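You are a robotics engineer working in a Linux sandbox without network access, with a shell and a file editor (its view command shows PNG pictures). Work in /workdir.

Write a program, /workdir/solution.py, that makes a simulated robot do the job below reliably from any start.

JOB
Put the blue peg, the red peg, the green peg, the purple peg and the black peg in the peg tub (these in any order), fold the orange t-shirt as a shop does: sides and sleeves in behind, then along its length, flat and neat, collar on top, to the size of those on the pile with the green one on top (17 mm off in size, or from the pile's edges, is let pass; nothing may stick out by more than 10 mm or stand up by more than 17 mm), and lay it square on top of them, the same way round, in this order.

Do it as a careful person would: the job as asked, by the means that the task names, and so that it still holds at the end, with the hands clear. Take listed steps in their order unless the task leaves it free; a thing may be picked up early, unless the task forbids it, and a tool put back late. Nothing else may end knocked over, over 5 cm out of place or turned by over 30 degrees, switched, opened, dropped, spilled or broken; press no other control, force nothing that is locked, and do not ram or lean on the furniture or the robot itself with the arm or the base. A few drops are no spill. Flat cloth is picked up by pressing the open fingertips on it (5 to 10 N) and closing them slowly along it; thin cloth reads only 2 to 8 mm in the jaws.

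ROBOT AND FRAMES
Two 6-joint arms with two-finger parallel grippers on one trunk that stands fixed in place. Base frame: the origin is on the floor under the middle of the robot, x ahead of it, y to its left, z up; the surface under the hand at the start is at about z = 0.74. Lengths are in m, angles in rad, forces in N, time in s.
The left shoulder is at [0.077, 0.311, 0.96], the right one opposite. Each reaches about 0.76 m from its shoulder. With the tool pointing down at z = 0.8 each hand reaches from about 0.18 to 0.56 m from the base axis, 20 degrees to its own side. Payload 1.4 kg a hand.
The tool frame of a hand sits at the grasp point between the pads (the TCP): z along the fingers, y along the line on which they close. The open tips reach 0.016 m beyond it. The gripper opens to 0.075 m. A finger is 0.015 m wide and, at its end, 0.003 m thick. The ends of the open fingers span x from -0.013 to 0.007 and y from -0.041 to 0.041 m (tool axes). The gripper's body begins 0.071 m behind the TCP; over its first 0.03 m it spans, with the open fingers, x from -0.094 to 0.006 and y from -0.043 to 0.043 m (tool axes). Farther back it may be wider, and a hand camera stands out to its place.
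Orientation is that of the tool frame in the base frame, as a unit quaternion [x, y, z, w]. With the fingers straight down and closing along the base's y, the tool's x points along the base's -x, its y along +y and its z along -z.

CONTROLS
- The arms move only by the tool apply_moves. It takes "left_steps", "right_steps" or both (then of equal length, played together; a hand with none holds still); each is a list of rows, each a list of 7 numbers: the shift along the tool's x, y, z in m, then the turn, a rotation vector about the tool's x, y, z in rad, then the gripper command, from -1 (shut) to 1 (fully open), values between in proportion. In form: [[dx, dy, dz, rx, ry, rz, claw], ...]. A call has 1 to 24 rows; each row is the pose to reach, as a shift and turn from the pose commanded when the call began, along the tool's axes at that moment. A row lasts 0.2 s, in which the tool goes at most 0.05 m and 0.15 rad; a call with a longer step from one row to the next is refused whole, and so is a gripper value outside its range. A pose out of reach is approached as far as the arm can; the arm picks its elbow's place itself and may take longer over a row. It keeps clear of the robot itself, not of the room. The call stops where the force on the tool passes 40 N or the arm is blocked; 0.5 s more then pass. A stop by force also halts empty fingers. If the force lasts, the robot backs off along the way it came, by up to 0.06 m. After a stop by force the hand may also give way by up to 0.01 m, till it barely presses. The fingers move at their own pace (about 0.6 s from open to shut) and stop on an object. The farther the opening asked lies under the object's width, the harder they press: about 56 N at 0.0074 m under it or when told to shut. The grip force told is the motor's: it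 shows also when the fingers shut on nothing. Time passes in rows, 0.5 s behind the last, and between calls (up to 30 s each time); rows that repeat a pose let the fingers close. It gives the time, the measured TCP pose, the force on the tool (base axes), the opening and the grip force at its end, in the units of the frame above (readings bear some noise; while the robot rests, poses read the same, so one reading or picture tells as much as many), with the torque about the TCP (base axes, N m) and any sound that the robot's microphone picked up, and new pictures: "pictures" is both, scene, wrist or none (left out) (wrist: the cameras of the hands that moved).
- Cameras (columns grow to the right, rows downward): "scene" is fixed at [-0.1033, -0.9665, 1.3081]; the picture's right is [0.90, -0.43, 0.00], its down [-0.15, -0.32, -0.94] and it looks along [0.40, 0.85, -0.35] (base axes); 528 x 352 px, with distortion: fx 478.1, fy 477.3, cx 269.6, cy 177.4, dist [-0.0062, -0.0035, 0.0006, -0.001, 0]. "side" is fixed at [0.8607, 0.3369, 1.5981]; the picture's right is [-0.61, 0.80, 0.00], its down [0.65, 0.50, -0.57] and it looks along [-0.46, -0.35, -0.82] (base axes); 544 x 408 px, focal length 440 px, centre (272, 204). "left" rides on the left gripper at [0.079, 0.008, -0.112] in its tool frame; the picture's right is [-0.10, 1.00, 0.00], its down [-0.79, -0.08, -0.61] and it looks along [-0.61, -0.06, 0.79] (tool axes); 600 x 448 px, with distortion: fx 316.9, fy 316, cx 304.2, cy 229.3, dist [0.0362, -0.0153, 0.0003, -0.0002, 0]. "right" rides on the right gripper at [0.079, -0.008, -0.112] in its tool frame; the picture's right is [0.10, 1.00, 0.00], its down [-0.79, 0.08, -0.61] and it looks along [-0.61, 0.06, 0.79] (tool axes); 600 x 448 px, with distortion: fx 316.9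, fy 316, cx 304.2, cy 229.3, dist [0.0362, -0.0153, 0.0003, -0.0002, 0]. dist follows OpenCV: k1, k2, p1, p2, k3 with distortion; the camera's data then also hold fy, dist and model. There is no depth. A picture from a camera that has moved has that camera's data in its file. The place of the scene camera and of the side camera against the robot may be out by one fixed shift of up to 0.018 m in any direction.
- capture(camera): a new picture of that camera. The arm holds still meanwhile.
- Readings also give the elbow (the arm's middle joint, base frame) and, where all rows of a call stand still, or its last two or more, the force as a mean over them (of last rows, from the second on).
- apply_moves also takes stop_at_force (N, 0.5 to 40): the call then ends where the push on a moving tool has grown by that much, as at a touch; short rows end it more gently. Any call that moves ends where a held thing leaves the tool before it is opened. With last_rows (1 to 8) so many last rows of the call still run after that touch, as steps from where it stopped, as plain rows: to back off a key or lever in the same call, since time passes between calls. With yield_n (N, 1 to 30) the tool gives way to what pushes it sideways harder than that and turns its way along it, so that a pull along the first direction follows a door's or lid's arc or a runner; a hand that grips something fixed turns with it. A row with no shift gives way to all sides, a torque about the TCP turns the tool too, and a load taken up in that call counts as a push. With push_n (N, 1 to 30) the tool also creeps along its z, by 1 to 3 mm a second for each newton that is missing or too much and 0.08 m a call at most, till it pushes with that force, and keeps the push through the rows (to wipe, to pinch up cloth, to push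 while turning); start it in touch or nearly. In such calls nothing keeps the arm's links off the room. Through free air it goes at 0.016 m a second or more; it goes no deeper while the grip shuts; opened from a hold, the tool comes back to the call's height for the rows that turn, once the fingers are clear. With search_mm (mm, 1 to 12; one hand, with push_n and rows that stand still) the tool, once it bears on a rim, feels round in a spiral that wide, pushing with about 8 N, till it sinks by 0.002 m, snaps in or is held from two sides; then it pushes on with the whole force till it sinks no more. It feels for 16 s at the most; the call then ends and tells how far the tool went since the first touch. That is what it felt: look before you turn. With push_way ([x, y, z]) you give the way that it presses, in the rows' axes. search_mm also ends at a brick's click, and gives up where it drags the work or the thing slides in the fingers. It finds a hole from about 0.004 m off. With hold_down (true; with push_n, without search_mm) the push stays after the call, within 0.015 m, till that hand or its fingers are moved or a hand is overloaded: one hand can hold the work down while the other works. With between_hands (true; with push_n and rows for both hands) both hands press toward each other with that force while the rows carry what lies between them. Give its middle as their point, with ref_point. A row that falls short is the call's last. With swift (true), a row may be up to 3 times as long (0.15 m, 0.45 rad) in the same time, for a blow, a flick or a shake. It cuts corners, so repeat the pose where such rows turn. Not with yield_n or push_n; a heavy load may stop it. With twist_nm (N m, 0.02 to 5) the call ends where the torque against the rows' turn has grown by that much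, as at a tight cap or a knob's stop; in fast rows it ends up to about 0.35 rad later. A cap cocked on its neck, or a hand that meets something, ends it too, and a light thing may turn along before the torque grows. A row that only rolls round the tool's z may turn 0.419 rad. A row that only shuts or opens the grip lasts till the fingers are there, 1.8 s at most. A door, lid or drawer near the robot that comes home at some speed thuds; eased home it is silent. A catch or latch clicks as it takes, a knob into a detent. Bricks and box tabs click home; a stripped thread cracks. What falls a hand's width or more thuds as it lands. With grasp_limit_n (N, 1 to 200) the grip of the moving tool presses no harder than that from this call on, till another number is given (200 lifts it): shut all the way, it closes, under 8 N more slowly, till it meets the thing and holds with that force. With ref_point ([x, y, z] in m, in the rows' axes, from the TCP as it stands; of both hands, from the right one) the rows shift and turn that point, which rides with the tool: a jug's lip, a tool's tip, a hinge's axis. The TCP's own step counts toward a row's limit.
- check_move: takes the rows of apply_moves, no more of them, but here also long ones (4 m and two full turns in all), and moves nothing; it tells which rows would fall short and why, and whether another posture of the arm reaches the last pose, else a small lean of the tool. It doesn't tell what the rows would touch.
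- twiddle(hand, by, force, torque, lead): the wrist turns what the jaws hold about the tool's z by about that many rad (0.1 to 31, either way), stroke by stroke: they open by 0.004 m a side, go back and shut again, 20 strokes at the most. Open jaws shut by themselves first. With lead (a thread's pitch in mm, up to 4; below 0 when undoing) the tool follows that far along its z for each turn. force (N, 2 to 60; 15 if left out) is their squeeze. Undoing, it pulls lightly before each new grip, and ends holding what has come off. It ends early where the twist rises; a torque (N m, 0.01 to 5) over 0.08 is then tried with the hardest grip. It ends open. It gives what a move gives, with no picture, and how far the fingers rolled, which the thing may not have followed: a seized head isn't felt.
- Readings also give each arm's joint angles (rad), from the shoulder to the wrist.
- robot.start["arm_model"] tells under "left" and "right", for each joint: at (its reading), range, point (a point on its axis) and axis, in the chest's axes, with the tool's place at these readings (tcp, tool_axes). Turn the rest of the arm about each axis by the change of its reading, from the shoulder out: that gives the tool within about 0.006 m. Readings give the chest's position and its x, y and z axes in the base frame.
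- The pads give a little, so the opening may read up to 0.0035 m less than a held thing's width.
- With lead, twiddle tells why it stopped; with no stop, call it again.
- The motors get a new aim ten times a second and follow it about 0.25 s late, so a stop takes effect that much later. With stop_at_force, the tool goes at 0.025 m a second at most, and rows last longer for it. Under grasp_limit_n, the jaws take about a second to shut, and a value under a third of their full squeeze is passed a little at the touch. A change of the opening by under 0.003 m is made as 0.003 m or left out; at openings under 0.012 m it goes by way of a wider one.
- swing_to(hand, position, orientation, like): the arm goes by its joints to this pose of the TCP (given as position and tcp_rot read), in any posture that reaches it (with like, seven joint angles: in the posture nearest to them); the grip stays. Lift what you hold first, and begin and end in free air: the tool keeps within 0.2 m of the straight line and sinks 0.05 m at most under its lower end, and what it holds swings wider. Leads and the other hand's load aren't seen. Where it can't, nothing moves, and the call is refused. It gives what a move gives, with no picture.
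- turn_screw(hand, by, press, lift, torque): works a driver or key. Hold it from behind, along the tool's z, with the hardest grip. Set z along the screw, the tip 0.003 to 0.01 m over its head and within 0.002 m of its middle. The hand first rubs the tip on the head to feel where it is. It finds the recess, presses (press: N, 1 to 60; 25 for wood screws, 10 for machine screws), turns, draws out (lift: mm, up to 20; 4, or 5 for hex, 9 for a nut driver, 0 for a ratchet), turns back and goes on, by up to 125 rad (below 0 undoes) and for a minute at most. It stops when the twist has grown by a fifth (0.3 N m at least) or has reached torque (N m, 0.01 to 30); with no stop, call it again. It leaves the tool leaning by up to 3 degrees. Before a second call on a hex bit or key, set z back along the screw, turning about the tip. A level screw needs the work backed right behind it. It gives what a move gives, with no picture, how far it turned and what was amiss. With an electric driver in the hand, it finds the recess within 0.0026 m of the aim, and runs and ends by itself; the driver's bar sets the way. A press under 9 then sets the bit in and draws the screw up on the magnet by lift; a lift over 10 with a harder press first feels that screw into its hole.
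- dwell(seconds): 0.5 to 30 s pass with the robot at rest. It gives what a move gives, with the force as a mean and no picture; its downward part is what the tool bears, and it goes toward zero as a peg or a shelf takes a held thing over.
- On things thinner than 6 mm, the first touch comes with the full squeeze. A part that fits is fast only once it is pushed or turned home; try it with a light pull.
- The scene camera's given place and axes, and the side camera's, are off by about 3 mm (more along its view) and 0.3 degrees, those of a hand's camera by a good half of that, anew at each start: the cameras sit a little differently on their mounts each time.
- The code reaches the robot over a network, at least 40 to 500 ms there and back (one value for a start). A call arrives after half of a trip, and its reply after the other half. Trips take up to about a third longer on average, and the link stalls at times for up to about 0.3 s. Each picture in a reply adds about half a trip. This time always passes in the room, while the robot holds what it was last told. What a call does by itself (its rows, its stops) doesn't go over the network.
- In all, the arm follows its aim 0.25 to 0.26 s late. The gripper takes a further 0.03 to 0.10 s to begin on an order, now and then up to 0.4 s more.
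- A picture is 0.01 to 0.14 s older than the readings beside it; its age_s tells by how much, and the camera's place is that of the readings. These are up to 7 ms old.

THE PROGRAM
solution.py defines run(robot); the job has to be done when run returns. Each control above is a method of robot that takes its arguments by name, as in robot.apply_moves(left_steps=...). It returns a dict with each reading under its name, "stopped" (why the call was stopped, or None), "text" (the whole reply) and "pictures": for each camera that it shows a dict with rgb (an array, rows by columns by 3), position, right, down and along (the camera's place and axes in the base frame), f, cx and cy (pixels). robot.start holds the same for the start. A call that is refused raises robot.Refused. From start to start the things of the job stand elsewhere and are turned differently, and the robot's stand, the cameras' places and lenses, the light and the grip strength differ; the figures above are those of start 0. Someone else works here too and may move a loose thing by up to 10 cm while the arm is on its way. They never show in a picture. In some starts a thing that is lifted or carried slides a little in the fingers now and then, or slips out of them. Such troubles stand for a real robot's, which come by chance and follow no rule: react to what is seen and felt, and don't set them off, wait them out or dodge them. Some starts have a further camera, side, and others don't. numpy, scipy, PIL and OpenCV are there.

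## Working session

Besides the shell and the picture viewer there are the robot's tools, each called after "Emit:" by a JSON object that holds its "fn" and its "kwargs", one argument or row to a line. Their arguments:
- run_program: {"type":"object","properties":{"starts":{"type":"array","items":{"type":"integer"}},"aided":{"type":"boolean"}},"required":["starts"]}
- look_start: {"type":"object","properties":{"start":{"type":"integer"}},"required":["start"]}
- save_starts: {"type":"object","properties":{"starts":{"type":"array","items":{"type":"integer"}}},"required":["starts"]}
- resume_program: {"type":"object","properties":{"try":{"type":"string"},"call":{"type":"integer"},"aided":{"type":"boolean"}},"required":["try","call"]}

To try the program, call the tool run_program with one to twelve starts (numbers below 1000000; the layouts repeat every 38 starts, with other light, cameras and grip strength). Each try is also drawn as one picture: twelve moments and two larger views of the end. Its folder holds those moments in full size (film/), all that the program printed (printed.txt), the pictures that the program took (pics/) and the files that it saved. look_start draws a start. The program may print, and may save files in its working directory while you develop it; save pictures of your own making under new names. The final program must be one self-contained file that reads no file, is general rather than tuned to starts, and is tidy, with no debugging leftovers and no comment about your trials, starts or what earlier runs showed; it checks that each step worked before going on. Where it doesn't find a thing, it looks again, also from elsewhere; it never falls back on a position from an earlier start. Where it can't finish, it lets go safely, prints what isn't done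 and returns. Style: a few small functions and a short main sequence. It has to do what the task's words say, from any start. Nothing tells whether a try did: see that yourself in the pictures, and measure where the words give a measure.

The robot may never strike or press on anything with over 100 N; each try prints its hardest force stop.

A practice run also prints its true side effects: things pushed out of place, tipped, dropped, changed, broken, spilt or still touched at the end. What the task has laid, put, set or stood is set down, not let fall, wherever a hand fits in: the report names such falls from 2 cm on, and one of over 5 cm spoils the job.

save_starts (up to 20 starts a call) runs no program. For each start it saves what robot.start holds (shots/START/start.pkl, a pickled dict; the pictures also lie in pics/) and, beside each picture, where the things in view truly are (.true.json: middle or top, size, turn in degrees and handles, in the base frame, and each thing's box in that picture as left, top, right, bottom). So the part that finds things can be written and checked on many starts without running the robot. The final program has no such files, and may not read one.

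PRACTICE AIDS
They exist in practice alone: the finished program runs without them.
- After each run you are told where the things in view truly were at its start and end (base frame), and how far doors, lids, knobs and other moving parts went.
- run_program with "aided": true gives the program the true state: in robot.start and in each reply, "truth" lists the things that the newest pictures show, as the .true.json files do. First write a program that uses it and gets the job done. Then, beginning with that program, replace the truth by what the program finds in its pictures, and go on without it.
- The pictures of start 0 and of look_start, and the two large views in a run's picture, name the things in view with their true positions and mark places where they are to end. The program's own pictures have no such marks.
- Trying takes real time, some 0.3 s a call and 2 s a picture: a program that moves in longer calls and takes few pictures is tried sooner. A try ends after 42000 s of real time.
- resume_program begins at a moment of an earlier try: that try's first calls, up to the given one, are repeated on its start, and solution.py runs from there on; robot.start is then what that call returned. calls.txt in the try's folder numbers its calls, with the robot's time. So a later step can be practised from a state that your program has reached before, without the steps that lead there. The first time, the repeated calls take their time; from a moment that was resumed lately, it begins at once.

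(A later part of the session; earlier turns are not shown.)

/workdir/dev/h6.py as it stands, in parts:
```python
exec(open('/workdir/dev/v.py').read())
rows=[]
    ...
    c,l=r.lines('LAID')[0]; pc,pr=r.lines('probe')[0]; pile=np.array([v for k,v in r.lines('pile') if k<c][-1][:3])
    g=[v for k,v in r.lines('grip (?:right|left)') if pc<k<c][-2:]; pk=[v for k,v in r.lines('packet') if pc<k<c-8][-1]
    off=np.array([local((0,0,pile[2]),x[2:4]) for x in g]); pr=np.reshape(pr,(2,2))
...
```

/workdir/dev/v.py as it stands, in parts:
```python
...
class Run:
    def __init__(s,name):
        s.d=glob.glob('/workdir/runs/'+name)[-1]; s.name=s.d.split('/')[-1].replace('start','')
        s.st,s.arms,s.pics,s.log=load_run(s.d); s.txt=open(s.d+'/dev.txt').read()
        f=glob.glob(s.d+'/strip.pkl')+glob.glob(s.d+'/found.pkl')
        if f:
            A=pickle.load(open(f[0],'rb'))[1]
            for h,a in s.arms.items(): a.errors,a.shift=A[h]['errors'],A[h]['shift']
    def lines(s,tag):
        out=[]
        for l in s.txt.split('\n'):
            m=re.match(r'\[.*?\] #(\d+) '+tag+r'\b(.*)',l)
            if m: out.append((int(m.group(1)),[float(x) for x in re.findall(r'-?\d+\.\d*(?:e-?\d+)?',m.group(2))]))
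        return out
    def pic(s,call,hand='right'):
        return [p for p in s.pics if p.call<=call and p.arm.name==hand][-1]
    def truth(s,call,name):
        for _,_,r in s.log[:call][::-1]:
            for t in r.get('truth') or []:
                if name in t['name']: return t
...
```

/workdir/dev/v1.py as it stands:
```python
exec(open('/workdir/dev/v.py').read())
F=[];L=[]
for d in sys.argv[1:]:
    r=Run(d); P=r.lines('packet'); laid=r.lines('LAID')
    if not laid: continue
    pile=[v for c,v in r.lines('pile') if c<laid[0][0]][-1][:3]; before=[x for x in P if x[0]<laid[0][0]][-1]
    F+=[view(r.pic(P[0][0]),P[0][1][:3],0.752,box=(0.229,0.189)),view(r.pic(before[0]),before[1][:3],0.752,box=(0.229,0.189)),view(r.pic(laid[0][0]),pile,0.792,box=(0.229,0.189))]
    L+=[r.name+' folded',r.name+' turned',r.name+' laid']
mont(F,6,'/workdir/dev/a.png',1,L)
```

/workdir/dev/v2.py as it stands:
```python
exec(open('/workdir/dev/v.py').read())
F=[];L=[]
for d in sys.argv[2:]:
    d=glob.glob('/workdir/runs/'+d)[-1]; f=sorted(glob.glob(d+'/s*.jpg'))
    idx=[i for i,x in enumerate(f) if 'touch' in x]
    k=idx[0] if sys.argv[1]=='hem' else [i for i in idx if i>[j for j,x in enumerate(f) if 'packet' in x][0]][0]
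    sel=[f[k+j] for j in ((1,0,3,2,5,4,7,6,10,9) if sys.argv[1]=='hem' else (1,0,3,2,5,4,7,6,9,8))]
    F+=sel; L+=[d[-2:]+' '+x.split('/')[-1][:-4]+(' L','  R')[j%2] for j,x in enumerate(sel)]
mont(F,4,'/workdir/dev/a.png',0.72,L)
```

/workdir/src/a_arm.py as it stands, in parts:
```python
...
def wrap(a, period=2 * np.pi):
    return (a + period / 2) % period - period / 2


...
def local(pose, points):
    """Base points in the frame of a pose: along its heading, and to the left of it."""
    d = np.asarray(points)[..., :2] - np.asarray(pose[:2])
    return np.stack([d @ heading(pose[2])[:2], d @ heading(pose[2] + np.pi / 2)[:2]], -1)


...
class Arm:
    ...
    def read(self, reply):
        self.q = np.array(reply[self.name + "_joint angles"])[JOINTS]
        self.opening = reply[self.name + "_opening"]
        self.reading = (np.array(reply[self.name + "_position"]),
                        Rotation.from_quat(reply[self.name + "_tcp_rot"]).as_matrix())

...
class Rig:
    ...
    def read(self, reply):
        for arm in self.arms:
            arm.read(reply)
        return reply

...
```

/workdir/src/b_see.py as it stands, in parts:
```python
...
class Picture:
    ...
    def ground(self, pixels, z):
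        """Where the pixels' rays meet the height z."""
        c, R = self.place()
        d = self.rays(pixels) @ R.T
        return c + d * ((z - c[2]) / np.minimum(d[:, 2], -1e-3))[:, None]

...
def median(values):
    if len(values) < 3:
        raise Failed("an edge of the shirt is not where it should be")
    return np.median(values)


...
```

```bash
cd /workdir; head -1 runs/018_start1000/dev.txt runs/017_start77/dev.txt; for r in 77 111 97 109 87 110 103 76 93 100 86 101; do echo "== $r"; awk '/saved packet/{f=1} f' runs/017_start$r/dev.txt | grep -E "LAID|home|push|STOP|SHORT|Failed|FINISH|RETRY" | cut -c1-175 | sed 's/the force on the tool passed.*//' ; done
```

```text
==> runs/018_start1000/dev.txt <==
[  0.0|   0] Wed Dec 30 04:26:59 2026

==> runs/017_start77/dev.txt <==
[  0.0|   0] Wed Dec 30 02:25:02 2026
== 77
[565.5|6082] #328 LAID [ 0.0004 -0.0051] -6.1847 [0.2292 0.1859]
[566.4|6086] #330 home [ 0.0656 -0.3477] 20.5155
[566.4|6086] #330 push [ 0.3907 -0.2344 -0.1011] to [ 0.4162 -0.5333 -1.83  ] of 26 26 aside -0.024 slip 0.3079
[582.4|6282] #335 pushed err [ 4.1 -1.5  0.6] tilt 33 Fz -0.2 open 0.0745 grip 0.1
[591.8|6310] #340 home [ 0.0312 -0.0433] 11.5193
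[591.8|6310] #340 push [ 0.4017 -0.5372 -0.2581] to [ 0.4108 -0.5843 -1.83  ] of 5 5 aside -0.0454 slip 0.45
[599.7|6349] #343 pushed err [ 5.3  0.9 -2.4] tilt 45 Fz 2.8 open 0.0745 grip 0.1
[604.4|6370] #347 home [0.0268 0.0087] 4.3771
[604.4|6370] #347 push [ 0.3927 -0.585  -0.3828] to [ 0.4286 -0.5875 -0.3708] of 4 4 aside -0.0389 slip 0.304
[609.4|6381] STOPPED 349 stopped in row 1 (right hand): 
[612.2|6388] STOPPED 352 stopped in row 4 (right hand): 
[613.7|6391] #354 pushed err [-0.2 -0.5  0.3] tilt 43 Fz -0.1 open 0.0749 grip 0.1
[619.5|6430] #360 home [0.0189 0.0096] 4.4779
[624.3|6440] FINISHED
== 111
[598.9|5854] #315 LAID [0.0076 0.0052] 5.2076 [0.2262 0.1889]
[600.0|5858] #317 home [ 0.1501 -0.3518] -6.1405
[600.0|5858] #317 push [ 0.4025 -0.2317 -0.0849] to [ 0.4964 -0.5166 -1.5485] of 26 26 aside -0.0348 slip 0.3136
[617.2|6087] #322 pushed err [ 0.3 -2.1  6.1] tilt 31 Fz 4.1 open 0.0751 grip 0.0
[627.3|6123] #327 home [ 0.027 -0.077] 3.7813
[627.3|6123] #327 push [ 0.4885 -0.5206  0.0883] to [ 0.5232 -0.5971 -1.4458] of 8 8 aside -0.0348 slip 0.3093
[634.7|6197] #330 pushed err [-0.4  1.   2.9] tilt 46 Fz 2.3 open 0.0748 grip 0.0
[639.1|6241] #334 home [0.0025 0.0052] 12.1064
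[643.2|6250] FINISHED
== 97
[673.7|6021] #363 LAID [0.0046 0.0037] 8.1918 [0.2248 0.1987]
[674.8|6025] #365 home [-0.0221 -0.337 ] 15.1654
[674.8|6025] #365 push [ 0.3918 -0.2339  0.1244] to [ 0.4095 -0.5333 -1.7111] of 26 26 aside 0.0007 slip 0.1004
[691.5|6228] #370 pushed err [ -6.7   2.8 -10. ] tilt 30 Fz -2.5 open 0.075 grip 0.0
[702.2|6283] #377 home [ 0.0255 -0.0473] 10.7357
[702.2|6283] #377 push [ 0.384  -0.5249  0.047 ] to [ 0.4131 -0.5773 -1.5111] of 6 6 aside -0.0478 slip 0.45
[709.0|6326] #380 pushed err [ 2.7 -0.6 -3.2] tilt 46 Fz 1.9 open 0.075 grip 0.1
[713.5|6363] #384 home [ 0.0097 -0.0007] 20.1011
[717.5|6373] FINISHED
== 109
[479.2|5805] #284 LAID [-0.0021 -0.0008] 0.349 [0.2193 0.189 ]
[480.1|5808] #286 home [-0.0138 -0.4385] 18.2093
[480.1|5808] #286 push [ 0.3992 -0.3271  0.0909] to [ 0.417  -0.6265 -1.7977] of 26 26 aside -0.0016 slip 0.1454
[497.7|6030] #293 pushed err [-3.7  2.6  1.2] tilt 30 Fz 3.1 open 0.0746 grip 0.3
[508.5|6066] #300 home [ 0.0723 -0.118 ] 0.1193
[508.5|6066] #300 push [ 0.3811 -0.6339 -0.2248] to [ 0.4246 -0.7709 -1.6156] of 13 13 aside -0.0595 slip 0.45
[517.4|6157] #304 pushed err [ 0.5  4.3 -0.9] tilt 45 Fz 2.8 open 0.0749 grip 0.1
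[522.6|6182] #310 home [0.0543 0.0153] 9.3515
[522.6|6182] #310 push [ 0.3701 -0.7768 -0.0637] to [ 0.4287 -0.7642 -0.0888] of 6 6 aside -0.0303 slip 0.2929
[530.0|6223] #313 pushed err [-68.4 -10.6  -2.5] tilt 37 Fz 9.0 open 0.0749 grip 0.1
[536.1|6282] #319 home [0.0393 0.0196] 8.7566
[536.1|6282] #319 push [ 0.3847 -0.7816 -0.074 ] to [ 0.4291 -0.7634 -0.0269] of 5 5 aside -0.0395 slip 0.4403
[544.8|6302] #324 pushed err [-65.4 -12.4  -1.1] tilt 37 Fz 7.4 open 0.0749 grip 0.1
[551.1|6327] #330 home [0.0337 0.0221] 8.5428
[551.1|6327] #330 push [ 0.3899 -0.7844 -0.0778] to [ 0.4232 -0.7708 -0.0328] of 4 4 aside -0.0395 slip 0.45
[558.1|6341] #333 pushed err [-61.7  -5.6  -3.8] tilt 38 Fz 7.0 open 0.0749 grip 0.1
[562.8|6353] FINISHED
== 87
[466.6|4458] STOPPED 249 stopped in row 6 (right hand): the arm was blocked (hand on something outside); the comman
[631.5|6157] #330 LAID [0.0116 0.0041] -2.8229 [0.2281 0.2102]
[632.7|6161] #332 home [ 0.3108 -0.4858] -2.5079
[632.7|6161] #332 push [ 0.4041 -0.2341 -0.3027] to [ 0.476  -0.5127 -1.6298] of 26 -1 aside -0.049 slip 0.3969
[634.0|6165] #334 home [ 0.3101 -0.49  ] -2.531
[634.0|6165] #334 push [ 0.4062 -0.2302 -0.3032] to [ 0.477  -0.5092 -1.6298] of 26 -1 aside -0.0486 slip 0.3929
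[635.1|6169] #336 home [ 0.3089 -0.4918] -2.3791
[635.1|6169] #336 push [ 0.4064 -0.2293 -0.3005] to [ 0.4772 -0.5082 -1.6298] of 26 -1 aside -0.0483 slip 0.3911
[636.3|6173] #338 home [ 0.3087 -0.492 ] -2.3917
[636.3|6173] #338 push [ 0.4068 -0.2291 -0.3007] to [ 0.4774 -0.5081 -1.6298] of 26 -1 aside -0.0482 slip 0.3907
[637.5|6177] #340 home [ 0.3094 -0.4916] -2.4183
[637.5|6177] #340 push [ 0.4062 -0.2292 -0.3012] to [ 0.477  -0.5081 -1.6298] of 26 -1 aside -0.0483 slip 0.3916
[641.9|6187] FINISHED
== 110
[491.9|5598] #277 LAID [0.0069 0.0005] 9.3297 [0.2295 0.1973]
[492.8|5602] #279 home [ 0.0453 -0.2922] 12.945
[492.8|5602] #279 push [ 0.4113 -0.2257  0.18  ] to [ 0.5096 -0.5091 -1.5369] of 26 26 aside -0.0204 slip 0.2686
[509.8|5841] #284 pushed err [1.5 3.9 1.2] tilt 30 Fz 1.9 open 0.0749 grip 0.1
[520.6|5874] #291 home [0.073  0.0067] 2.7639
[520.6|5874] #291 push [ 0.4352 -0.5119  0.0023] to [ 0.5069 -0.5052 -0.046 ] of 7 7 aside -0.0072 slip 0.1225
[527.1|5891] STOPPED 294 stopped in row 5 (right hand): 
[528.6|5895] #296 pushed err [-0.2 -0.9  0.2] tilt 42 Fz 1.3 open 0.0749 grip 0.0
[530.1|5912] STOPPED 298 stopped in row 3 (right hand): 
[536.8|5938] #304 home [0.0751 0.0046] 3.1556
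[536.8|5938] #304 push [ 0.4332 -0.5103  0.0091] to [ 0.505  -0.5053 -0.046 ] of 7 7 aside -0.003 slip 0.0944
[543.6|5956] STOPPED 307 stopped in row 5 (right hand): 
[545.2|5960] #309 pushed err [ 1.  -0.9  1.3] tilt 42 Fz 0.0 open 0.0749 grip 0.1
[546.6|5976] STOPPED 311 stopped in row 3 (right hand): 
[553.2|6001] #317 home [0.0764 0.0036] 3.3394
[553.2|6001] #317 push [ 0.4318 -0.5096  0.0123] to [ 0.5157 -0.5046 -0.046 ] of 8 8 aside -0.0025 slip 0.0849
[560.1|6018] STOPPED 320 stopped in row 5 (right hand): 
[561.6|6023] #322 pushed err [ 0.5 -0.4  0.3] tilt 43 Fz 0.8 open 0.0749 grip 0.0
[562.9|6033] STOPPED 324 stopped in row 3 (right hand): 
[569.7|6053] #330 home [0.0764 0.0034] 3.4364
[569.7|6053] #330 push [ 0.4318 -0.5096  0.014 ] to [ 0.5157 -0.5046 -0.046 ] of 8 8 aside -0.002 slip 0.0832
[576.4|6070] STOPPED 333 stopped in row 4 (right hand): 
[578.0|6074] #335 pushed err [-0.7 -0.1 -0.2] tilt 46 Fz 0.6 open 0.0749 grip 0.0
[579.3|6078] STOPPED 337 stopped in row 3 (right hand): 
[583.9|6091] FINISHED
== 103
[503.4|5184] #297 LAID [0.0028 0.0061] 3.226 [0.2314 0.1891]
[504.3|5188] #299 home [ 0.007  -0.3499] -3.2348
[504.3|5188] #299 push [ 0.3904 -0.2251  0.0219] to [ 0.4029 -0.5249 -1.4925] of 26 26 aside 0.0008 slip -0.0311
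[520.8|5404] #304 pushed err [-0.8 -3.2  7.5] tilt 33 Fz 2.5 open 0.075 grip 0.1
[530.2|5434] #309 home [-0.0257 -0.0391] 4.6921
[530.2|5434] #309 push [ 0.4241 -0.5321  0.1602] to [ 0.4094 -0.5778 -1.4706] of 5 5 aside 0.0576 slip -0.45
[536.6|5496] #312 pushed err [6.  2.3 4.1] tilt 46 Fz 2.1 open 0.0747 grip 0.2
[541.0|5544] #316 home [-0.0131  0.0102] 1.8986
[544.6|5553] FINISHED
== 76
    push_back(rig, see, pile, home)
  File "solution.py", line 1209, in push_back
    see = lambda guess: find_pile(rig, [guess, home])
    raise Failed(f"the {name} was not found")
<run_path>.Failed: the pile with the green t-shirt was not found
== 93
[591.2|6121] #308 LAID [0.005  0.0018] 0.2223 [0.2257 0.2087]
[592.5|6125] #310 home [ 0.1545 -0.4575] 4.6903
[592.5|6125] #310 push [ 0.3997 -0.2303 -0.1344] to [ 0.4567 -0.5248 -1.6795] of 26 26 aside -0.0304 slip 0.3015
[609.1|6295] #314 pushed err [-3.7  3.3 -7.8] tilt 29 Fz -1.0 open 0.075 grip 0.0
[620.9|6329] #321 home [ 0.1528 -0.1625] 2.0375
[620.9|6329] #321 push [ 0.3704 -0.5171 -0.1807] to [ 0.4452 -0.7065 -1.5871] of 18 18 aside -0.0548 slip 0.45
[630.8|6420] #324 pushed err [ 5.   0.3 -0.9] tilt 46 Fz 2.2 open 0.075 grip 0.1
[636.6|6467] #330 home [ 0.1053 -0.0071] 13.7574
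[636.6|6467] #330 push [ 0.386  -0.6998  0.0238] to [ 0.4939 -0.7045 -0.1112] of 10 10 aside 0.0144 slip -0.0077
[645.9|6528] #333 pushed err [-67.7  -8.6  -4.6] tilt 34 Fz 22.1 open 0.0744 grip 0.0
[653.0|6570] #339 home [0.0441 0.002 ] 7.487
[653.0|6570] #339 push [ 0.4474 -0.7026 -0.0856] to [ 0.4954 -0.7045 -0.1456] of 5 5 aside 0.0042 slip 0.0679
[661.0|6609] #342 pushed err [-1.   1.5 -0.5] tilt 45 Fz 1.0 open 0.075 grip 0.1
[666.8|6629] #346 home [-0.0107 -0.0001] 8.0735
[671.5|6637] FINISHED
== 100
[651.9|6700] #295 LAID [0.0001 0.0088] -2.4816 [0.2281 0.1963]
[653.9|6706] #297 home [ 0.1863 -0.4185] 1.3201
[653.9|6706] #297 push [ 0.4021 -0.2215 -0.0052] to [ 0.5227 -0.4962 -1.4571] of 26 26 aside -0.036 slip 0.3212
[671.2|6856] #301 pushed err [1.7 2.6 2.4] tilt 30 Fz 2.9 open 0.075 grip 0.1
[685.1|6889] #308 home [ 0.1573 -0.1333] -1.8561
[685.1|6889] #308 push [ 0.4373 -0.4984 -0.0606] to [ 0.5846 -0.6014 -0.2282] of 17 -1 aside 0.0395 slip -0.45
[686.9|6894] #310 home [ 0.1564 -0.1366] -1.3539
[686.9|6894] #310 push [ 0.4371 -0.4965 -0.0519] to [ 0.5851 -0.5984 -0.2282] of 17 -1 aside 0.0395 slip -0.45
[688.8|6898] #312 home [ 0.156 -0.137] -1.261
[688.8|6898] #312 push [ 0.4373 -0.4963 -0.0502] to [ 0.5854 -0.598  -0.2282] of 17 -1 aside 0.0395 slip -0.45
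[690.8|6903] #314 home [ 0.1554 -0.1375] -0.9994
[690.8|6903] #314 push [ 0.4373 -0.4965 -0.0457] to [ 0.5858 -0.5977 -0.2282] of 17 -1 aside 0.0395 slip -0.45
[696.5|6914] FINISHED
== 86
[668.7|6806] #307 LAID [-0.0023  0.011 ] 3.3278 [0.2323 0.1944]
[670.7|6811] #309 home [ 0.0353 -0.3981] -21.8642
[670.7|6811] #309 push [ 0.3865 -0.2227  0.0779] to [ 0.4322 -0.4949 -1.1479] of 26 24 aside -0.0058 slip -0.0915
[689.2|6954] #314 pushed err [-5.9 -3.   0.7] tilt 32 Fz -1.1 open 0.0751 grip 0.1
[700.6|7021] #319 home [-0.0293 -0.1316] -5.3094
[700.6|7021] #319 push [ 0.4328 -0.4835  0.3668] to [ 0.4523 -0.614  -1.1229] of 12 12 aside 0.02 slip -0.2763
[710.0|7106] #322 pushed err [ 0.   2.4 -3.5] tilt 45 Fz 3.4 open 0.0747 grip 0.1
[716.1|7158] #326 home [-0.0121 -0.0123] 0.715
[720.1|7165] FINISHED
== 101
[536.3|5734] #316 LAID [ 0.0026 -0.0025] 4.5167 [0.2213 0.1971]
[537.1|5738] #318 home [ 0.1293 -0.3844] -33.3283
[537.1|5738] #318 push [ 0.3907 -0.2365  0.0503] to [ 0.4873 -0.4822 -1.1905] of 26 23 aside -0.0282 slip 0.1444
[554.2|5951] #325 pushed err [-10.3  -2.2  -4.8] tilt 30 Fz -1.9 open 0.0746 grip 0.2
[565.2|5985] #332 home [ 0.0272 -0.1429] -8.8643
[565.2|5985] #332 push [ 0.4494 -0.4995  0.4773] to [ 0.5382 -0.6128 -0.9388] of 13 13 aside -0.022 slip 0.1061
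[573.3|6095] #335 pushed err [ 5.6 -4.   8.7] tilt 47 Fz 1.4 open 0.075 grip 0.1
[577.8|6128] #339 home [-0.0097 -0.0069] 2.6346
[580.5|6135] FINISHED
```

```bash
cd /workdir; python3 dev/v1.py 017_start77 017_start111 017_start97 017_start109 017_start87 017_start110 017_start103 017_start93 017_start100 017_start86 017_start101
```

```text
(no output)
```

View /workdir/dev/a.png

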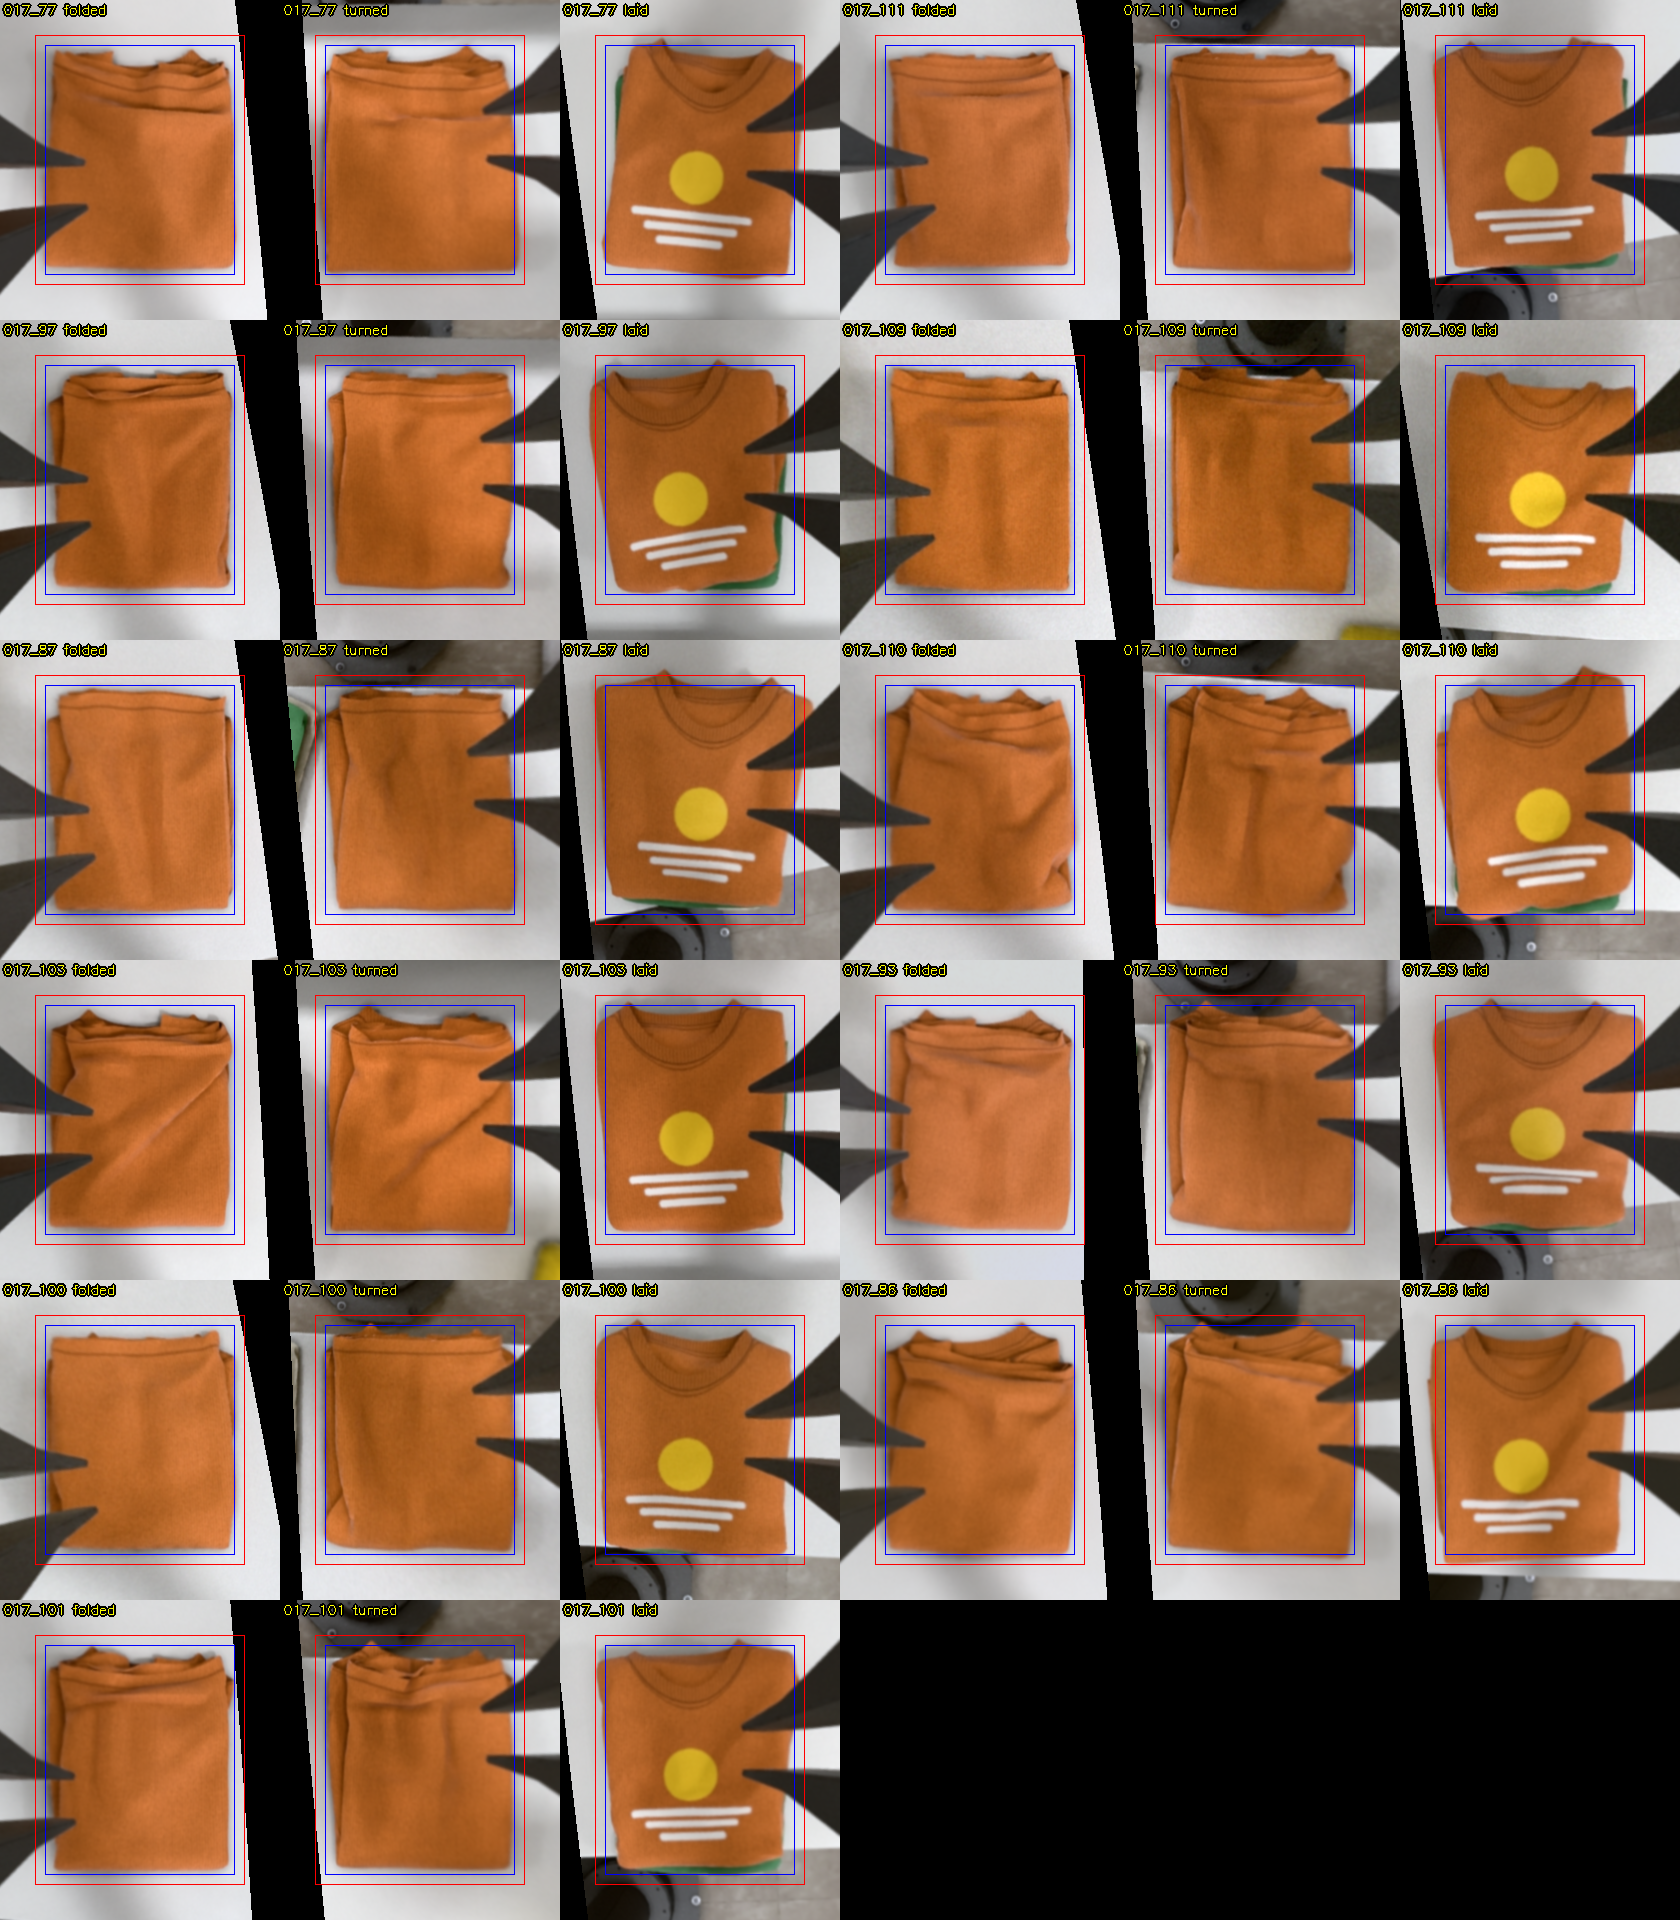

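```bash
cd /workdir; cat > dev/h7.py <<'EOF'
exec(open('/workdir/dev/v.py').read())
ST=np.array([-0.085,-0.06,0.05,0.08])
def edges(pts,side):
    out=[]
    for u in ST:
        v=side*pts[np.abs(pts[:,0]-u)<0.012,1]; v=v[(v>0.05)&(v<0.14)]
        out.append(np.median(v) if len(v) else np.nan)
    return np.array(out)
def ang(O):
    m=(edges(O,1)-edges(O,-1))/2; k=np.isfinite(m); return np.degrees(np.polyfit(ST[k],m[k],1)[0]) if k.sum()>1 else np.nan
def fold(O):
    f=O[(O[:,0]<-0.08)&(np.abs(O[:,1])<0.065)]; return -np.degrees(np.polyfit(f[:,1],f[:,0],1)[0])
rows=[]
for d in sorted(glob.glob('/workdir/runs/'+sys.argv[1])):
    r=Run(d.split('/')[-1])
    if not r.lines('LAID'): continue
    c,l=r.lines('LAID')[0]; pc=r.lines('probe')[0][0]; pile=np.array([v for k,v in r.lines('pile') if k<c][-1][:3])
    g=[v for k,v in r.lines('grip (?:right|left)') if pc<k<c][-2:]; kc,pk=[(k,v) for k,v in r.lines('packet') if pc<k<c-8][-1]
    o=r.pic(c); O=local(pile,o.ground(o.cloth,0.794)); b=r.pic(kc); B=local(pk[:3],b.ground(b.cloth,0.752))
    pr={h:r.lines('probe '+h)[-1][1] for h in('right','left')}
    sh=[v for k,v in r.lines('shut') if pc<k<c][-2:]; to=[v for k,v in r.lines('touch') if pc<k<c][-2:]; dn=[v for k,v in r.lines('down') if pc<k<c][-2:]
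    sp=abs(g[0][1]-g[1][1]); D=lambda a,b:np.degrees((a-b)/sp)
    low,high=np.percentile(O,[0.5,99.5],axis=0)
    rows.append([ang(O),fold(O),ang(B),fold(B),D(g[0][0],g[1][0]),D(g[0][2],g[1][2]),D(pr['right'][0],pr['left'][0]),D(to[0][0],to[1][0])/1e3,D(sh[0][0],sh[1][0])/1e3,D(dn[1][0],dn[0][0])/1e3,sh[0][-2]*1e3,sh[1][-2]*1e3,np.degrees(pile[2]),np.degrees(wrap(pk[2]-np.pi))])
    print(r.name[4:].ljust(4),np.round(rows[-1],1),'over',(np.r_[-low-[.1145,.0945],high-[.1145,.0945]]*1e3).round(),'w',((edges(O,1)+edges(O,-1))*1e3).round(),r.truth(c,'orange')['top_z'])
print('laid side, laid fold | before side, fold | grip, hover, probe, touch, shut, down | openR openL | pile packet   over: near right far left')
R=np.array(rows); print(np.nanmean(R,0).round(1)); print(np.nanstd(R,0).round(1)); k=np.isfinite(R).all(1); print(np.corrcoef(R[k].T)[:2].round(2))
EOF
python3 dev/h7.py '017*' | cut -c1-200
```

```text
100  [ 0.2 -5.1  0.9  0.1  1.4 -1.  -4.1 -0.6 -0.3 -1.2  6.8  6.5  2.   2.1] over [ 2. -5.  4. 10.] w [181. 181.  nan 192.] 0.815
101  [ 0.7  1.1  2.1 -1.2  0.8 -0.1 -2.2  2.4  2.4 -0.9  5.1  7.4 -2.8  0.1] over [-7.  1.  4.  9.] w [164. 170.  nan 197.] 0.816
103  [ 1.2  0.5  0.1 -0.4  1.2  2.  -1.5  1.   0.9 -0.8  5.   8.5 -2.1  2.8] over [ -3. -10.   4.  10.] w [174. 174. 188. 188.] 0.814
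109  [-1.5  3.1 -2.2 -3.4  4.1  3.2  0.8  0.3 -0.2 -1.5  5.9  6.6  3.6  1.7] over [-2.  0. -7. -1.] w [172. 172.  nan 176.] 0.82
110  [ 1.   8.8 -0.4 -2.7  3.   5.1  1.7  2.1  2.9  0.2  6.2  7.8  0.2  3. ] over [ 4. -2. 17.  9.] w [162. 178.  nan 175.] 0.82
111  [  3.2   2.6   0.7  -1.5   1.5   2.5  -1.4   2.1   1.6   0.2   7.5   7.8 -10.1   1.2] over [ -9. -11.   6.  12.] w [168. 174. 186. 187.] 0.821
77   [-5.7 -5.3  2.5  0.1 -0.2 -2.2 -4.   1.5  2.2 -0.9  6.5  8.3  0.3 -0.4] over [3. 7. 5. 3.] w [185. 184.  nan 178.] 0.813
86   [ 0.8  3.3  2.1 -3.6  4.   3.  -1.7 -1.7 -2.3 -1.2  6.7  6.7  1.2  1.4] over [  8. -12.   1.  17.] w [179. 181. 193. 189.] 0.811
87   [  7.   -3.8   4.2  -1.1   0.6   4.7  -1.8  -1.6  -1.3  -0.8   6.7   6.4 -14.5  -0.2] over [-9. 15. 14. 10.] w [169. 176.  nan  nan] 0.815
93   [-0.4 -1.4  0.8 -3.6  4.2  2.4 -1.7  1.6  1.2 -2.4  6.6  8.  -8.3 -0.6] over [-7.  8.  5. 12.] w [171. 175.  nan 209.] 0.817
97   [ 1.5  7.2 -0.4 -0.9  1.2  8.9  1.6 -1.8 -2.6  0.5  4.8  7.1 -1.4 -0.3] over [-3. -7.  4. 16.] w [160. 166.  nan 195.] 0.817
laid side, laid fold | before side, fold | grip, hover, probe, touch, shut, down | openR openL | pile packet   over: near right far left
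[ 0.7  1.   1.  -1.6  2.   2.6 -1.3  0.5  0.4 -0.8  6.2  7.4 -2.9  1. ]
[2.9 4.4 1.7 1.4 1.5 2.9 1.9 1.6 1.8 0.8 0.8 0.7 5.4 1.3]
[[ 1.    0.16  0.29 -0.03 -0.06  0.53  0.24 -0.35 -0.34  0.3   0.1  -0.4  -0.69  0.04]
 [ 0.16  1.   -0.59 -0.47  0.41  0.72  0.89  0.03 -0.06  0.55 -0.36  0.03  0.24  0.33]]
```

```bash
cd /workdir; python3 dev/v2.py lay 017_start77 017_start97
```

```text
(no output)
```

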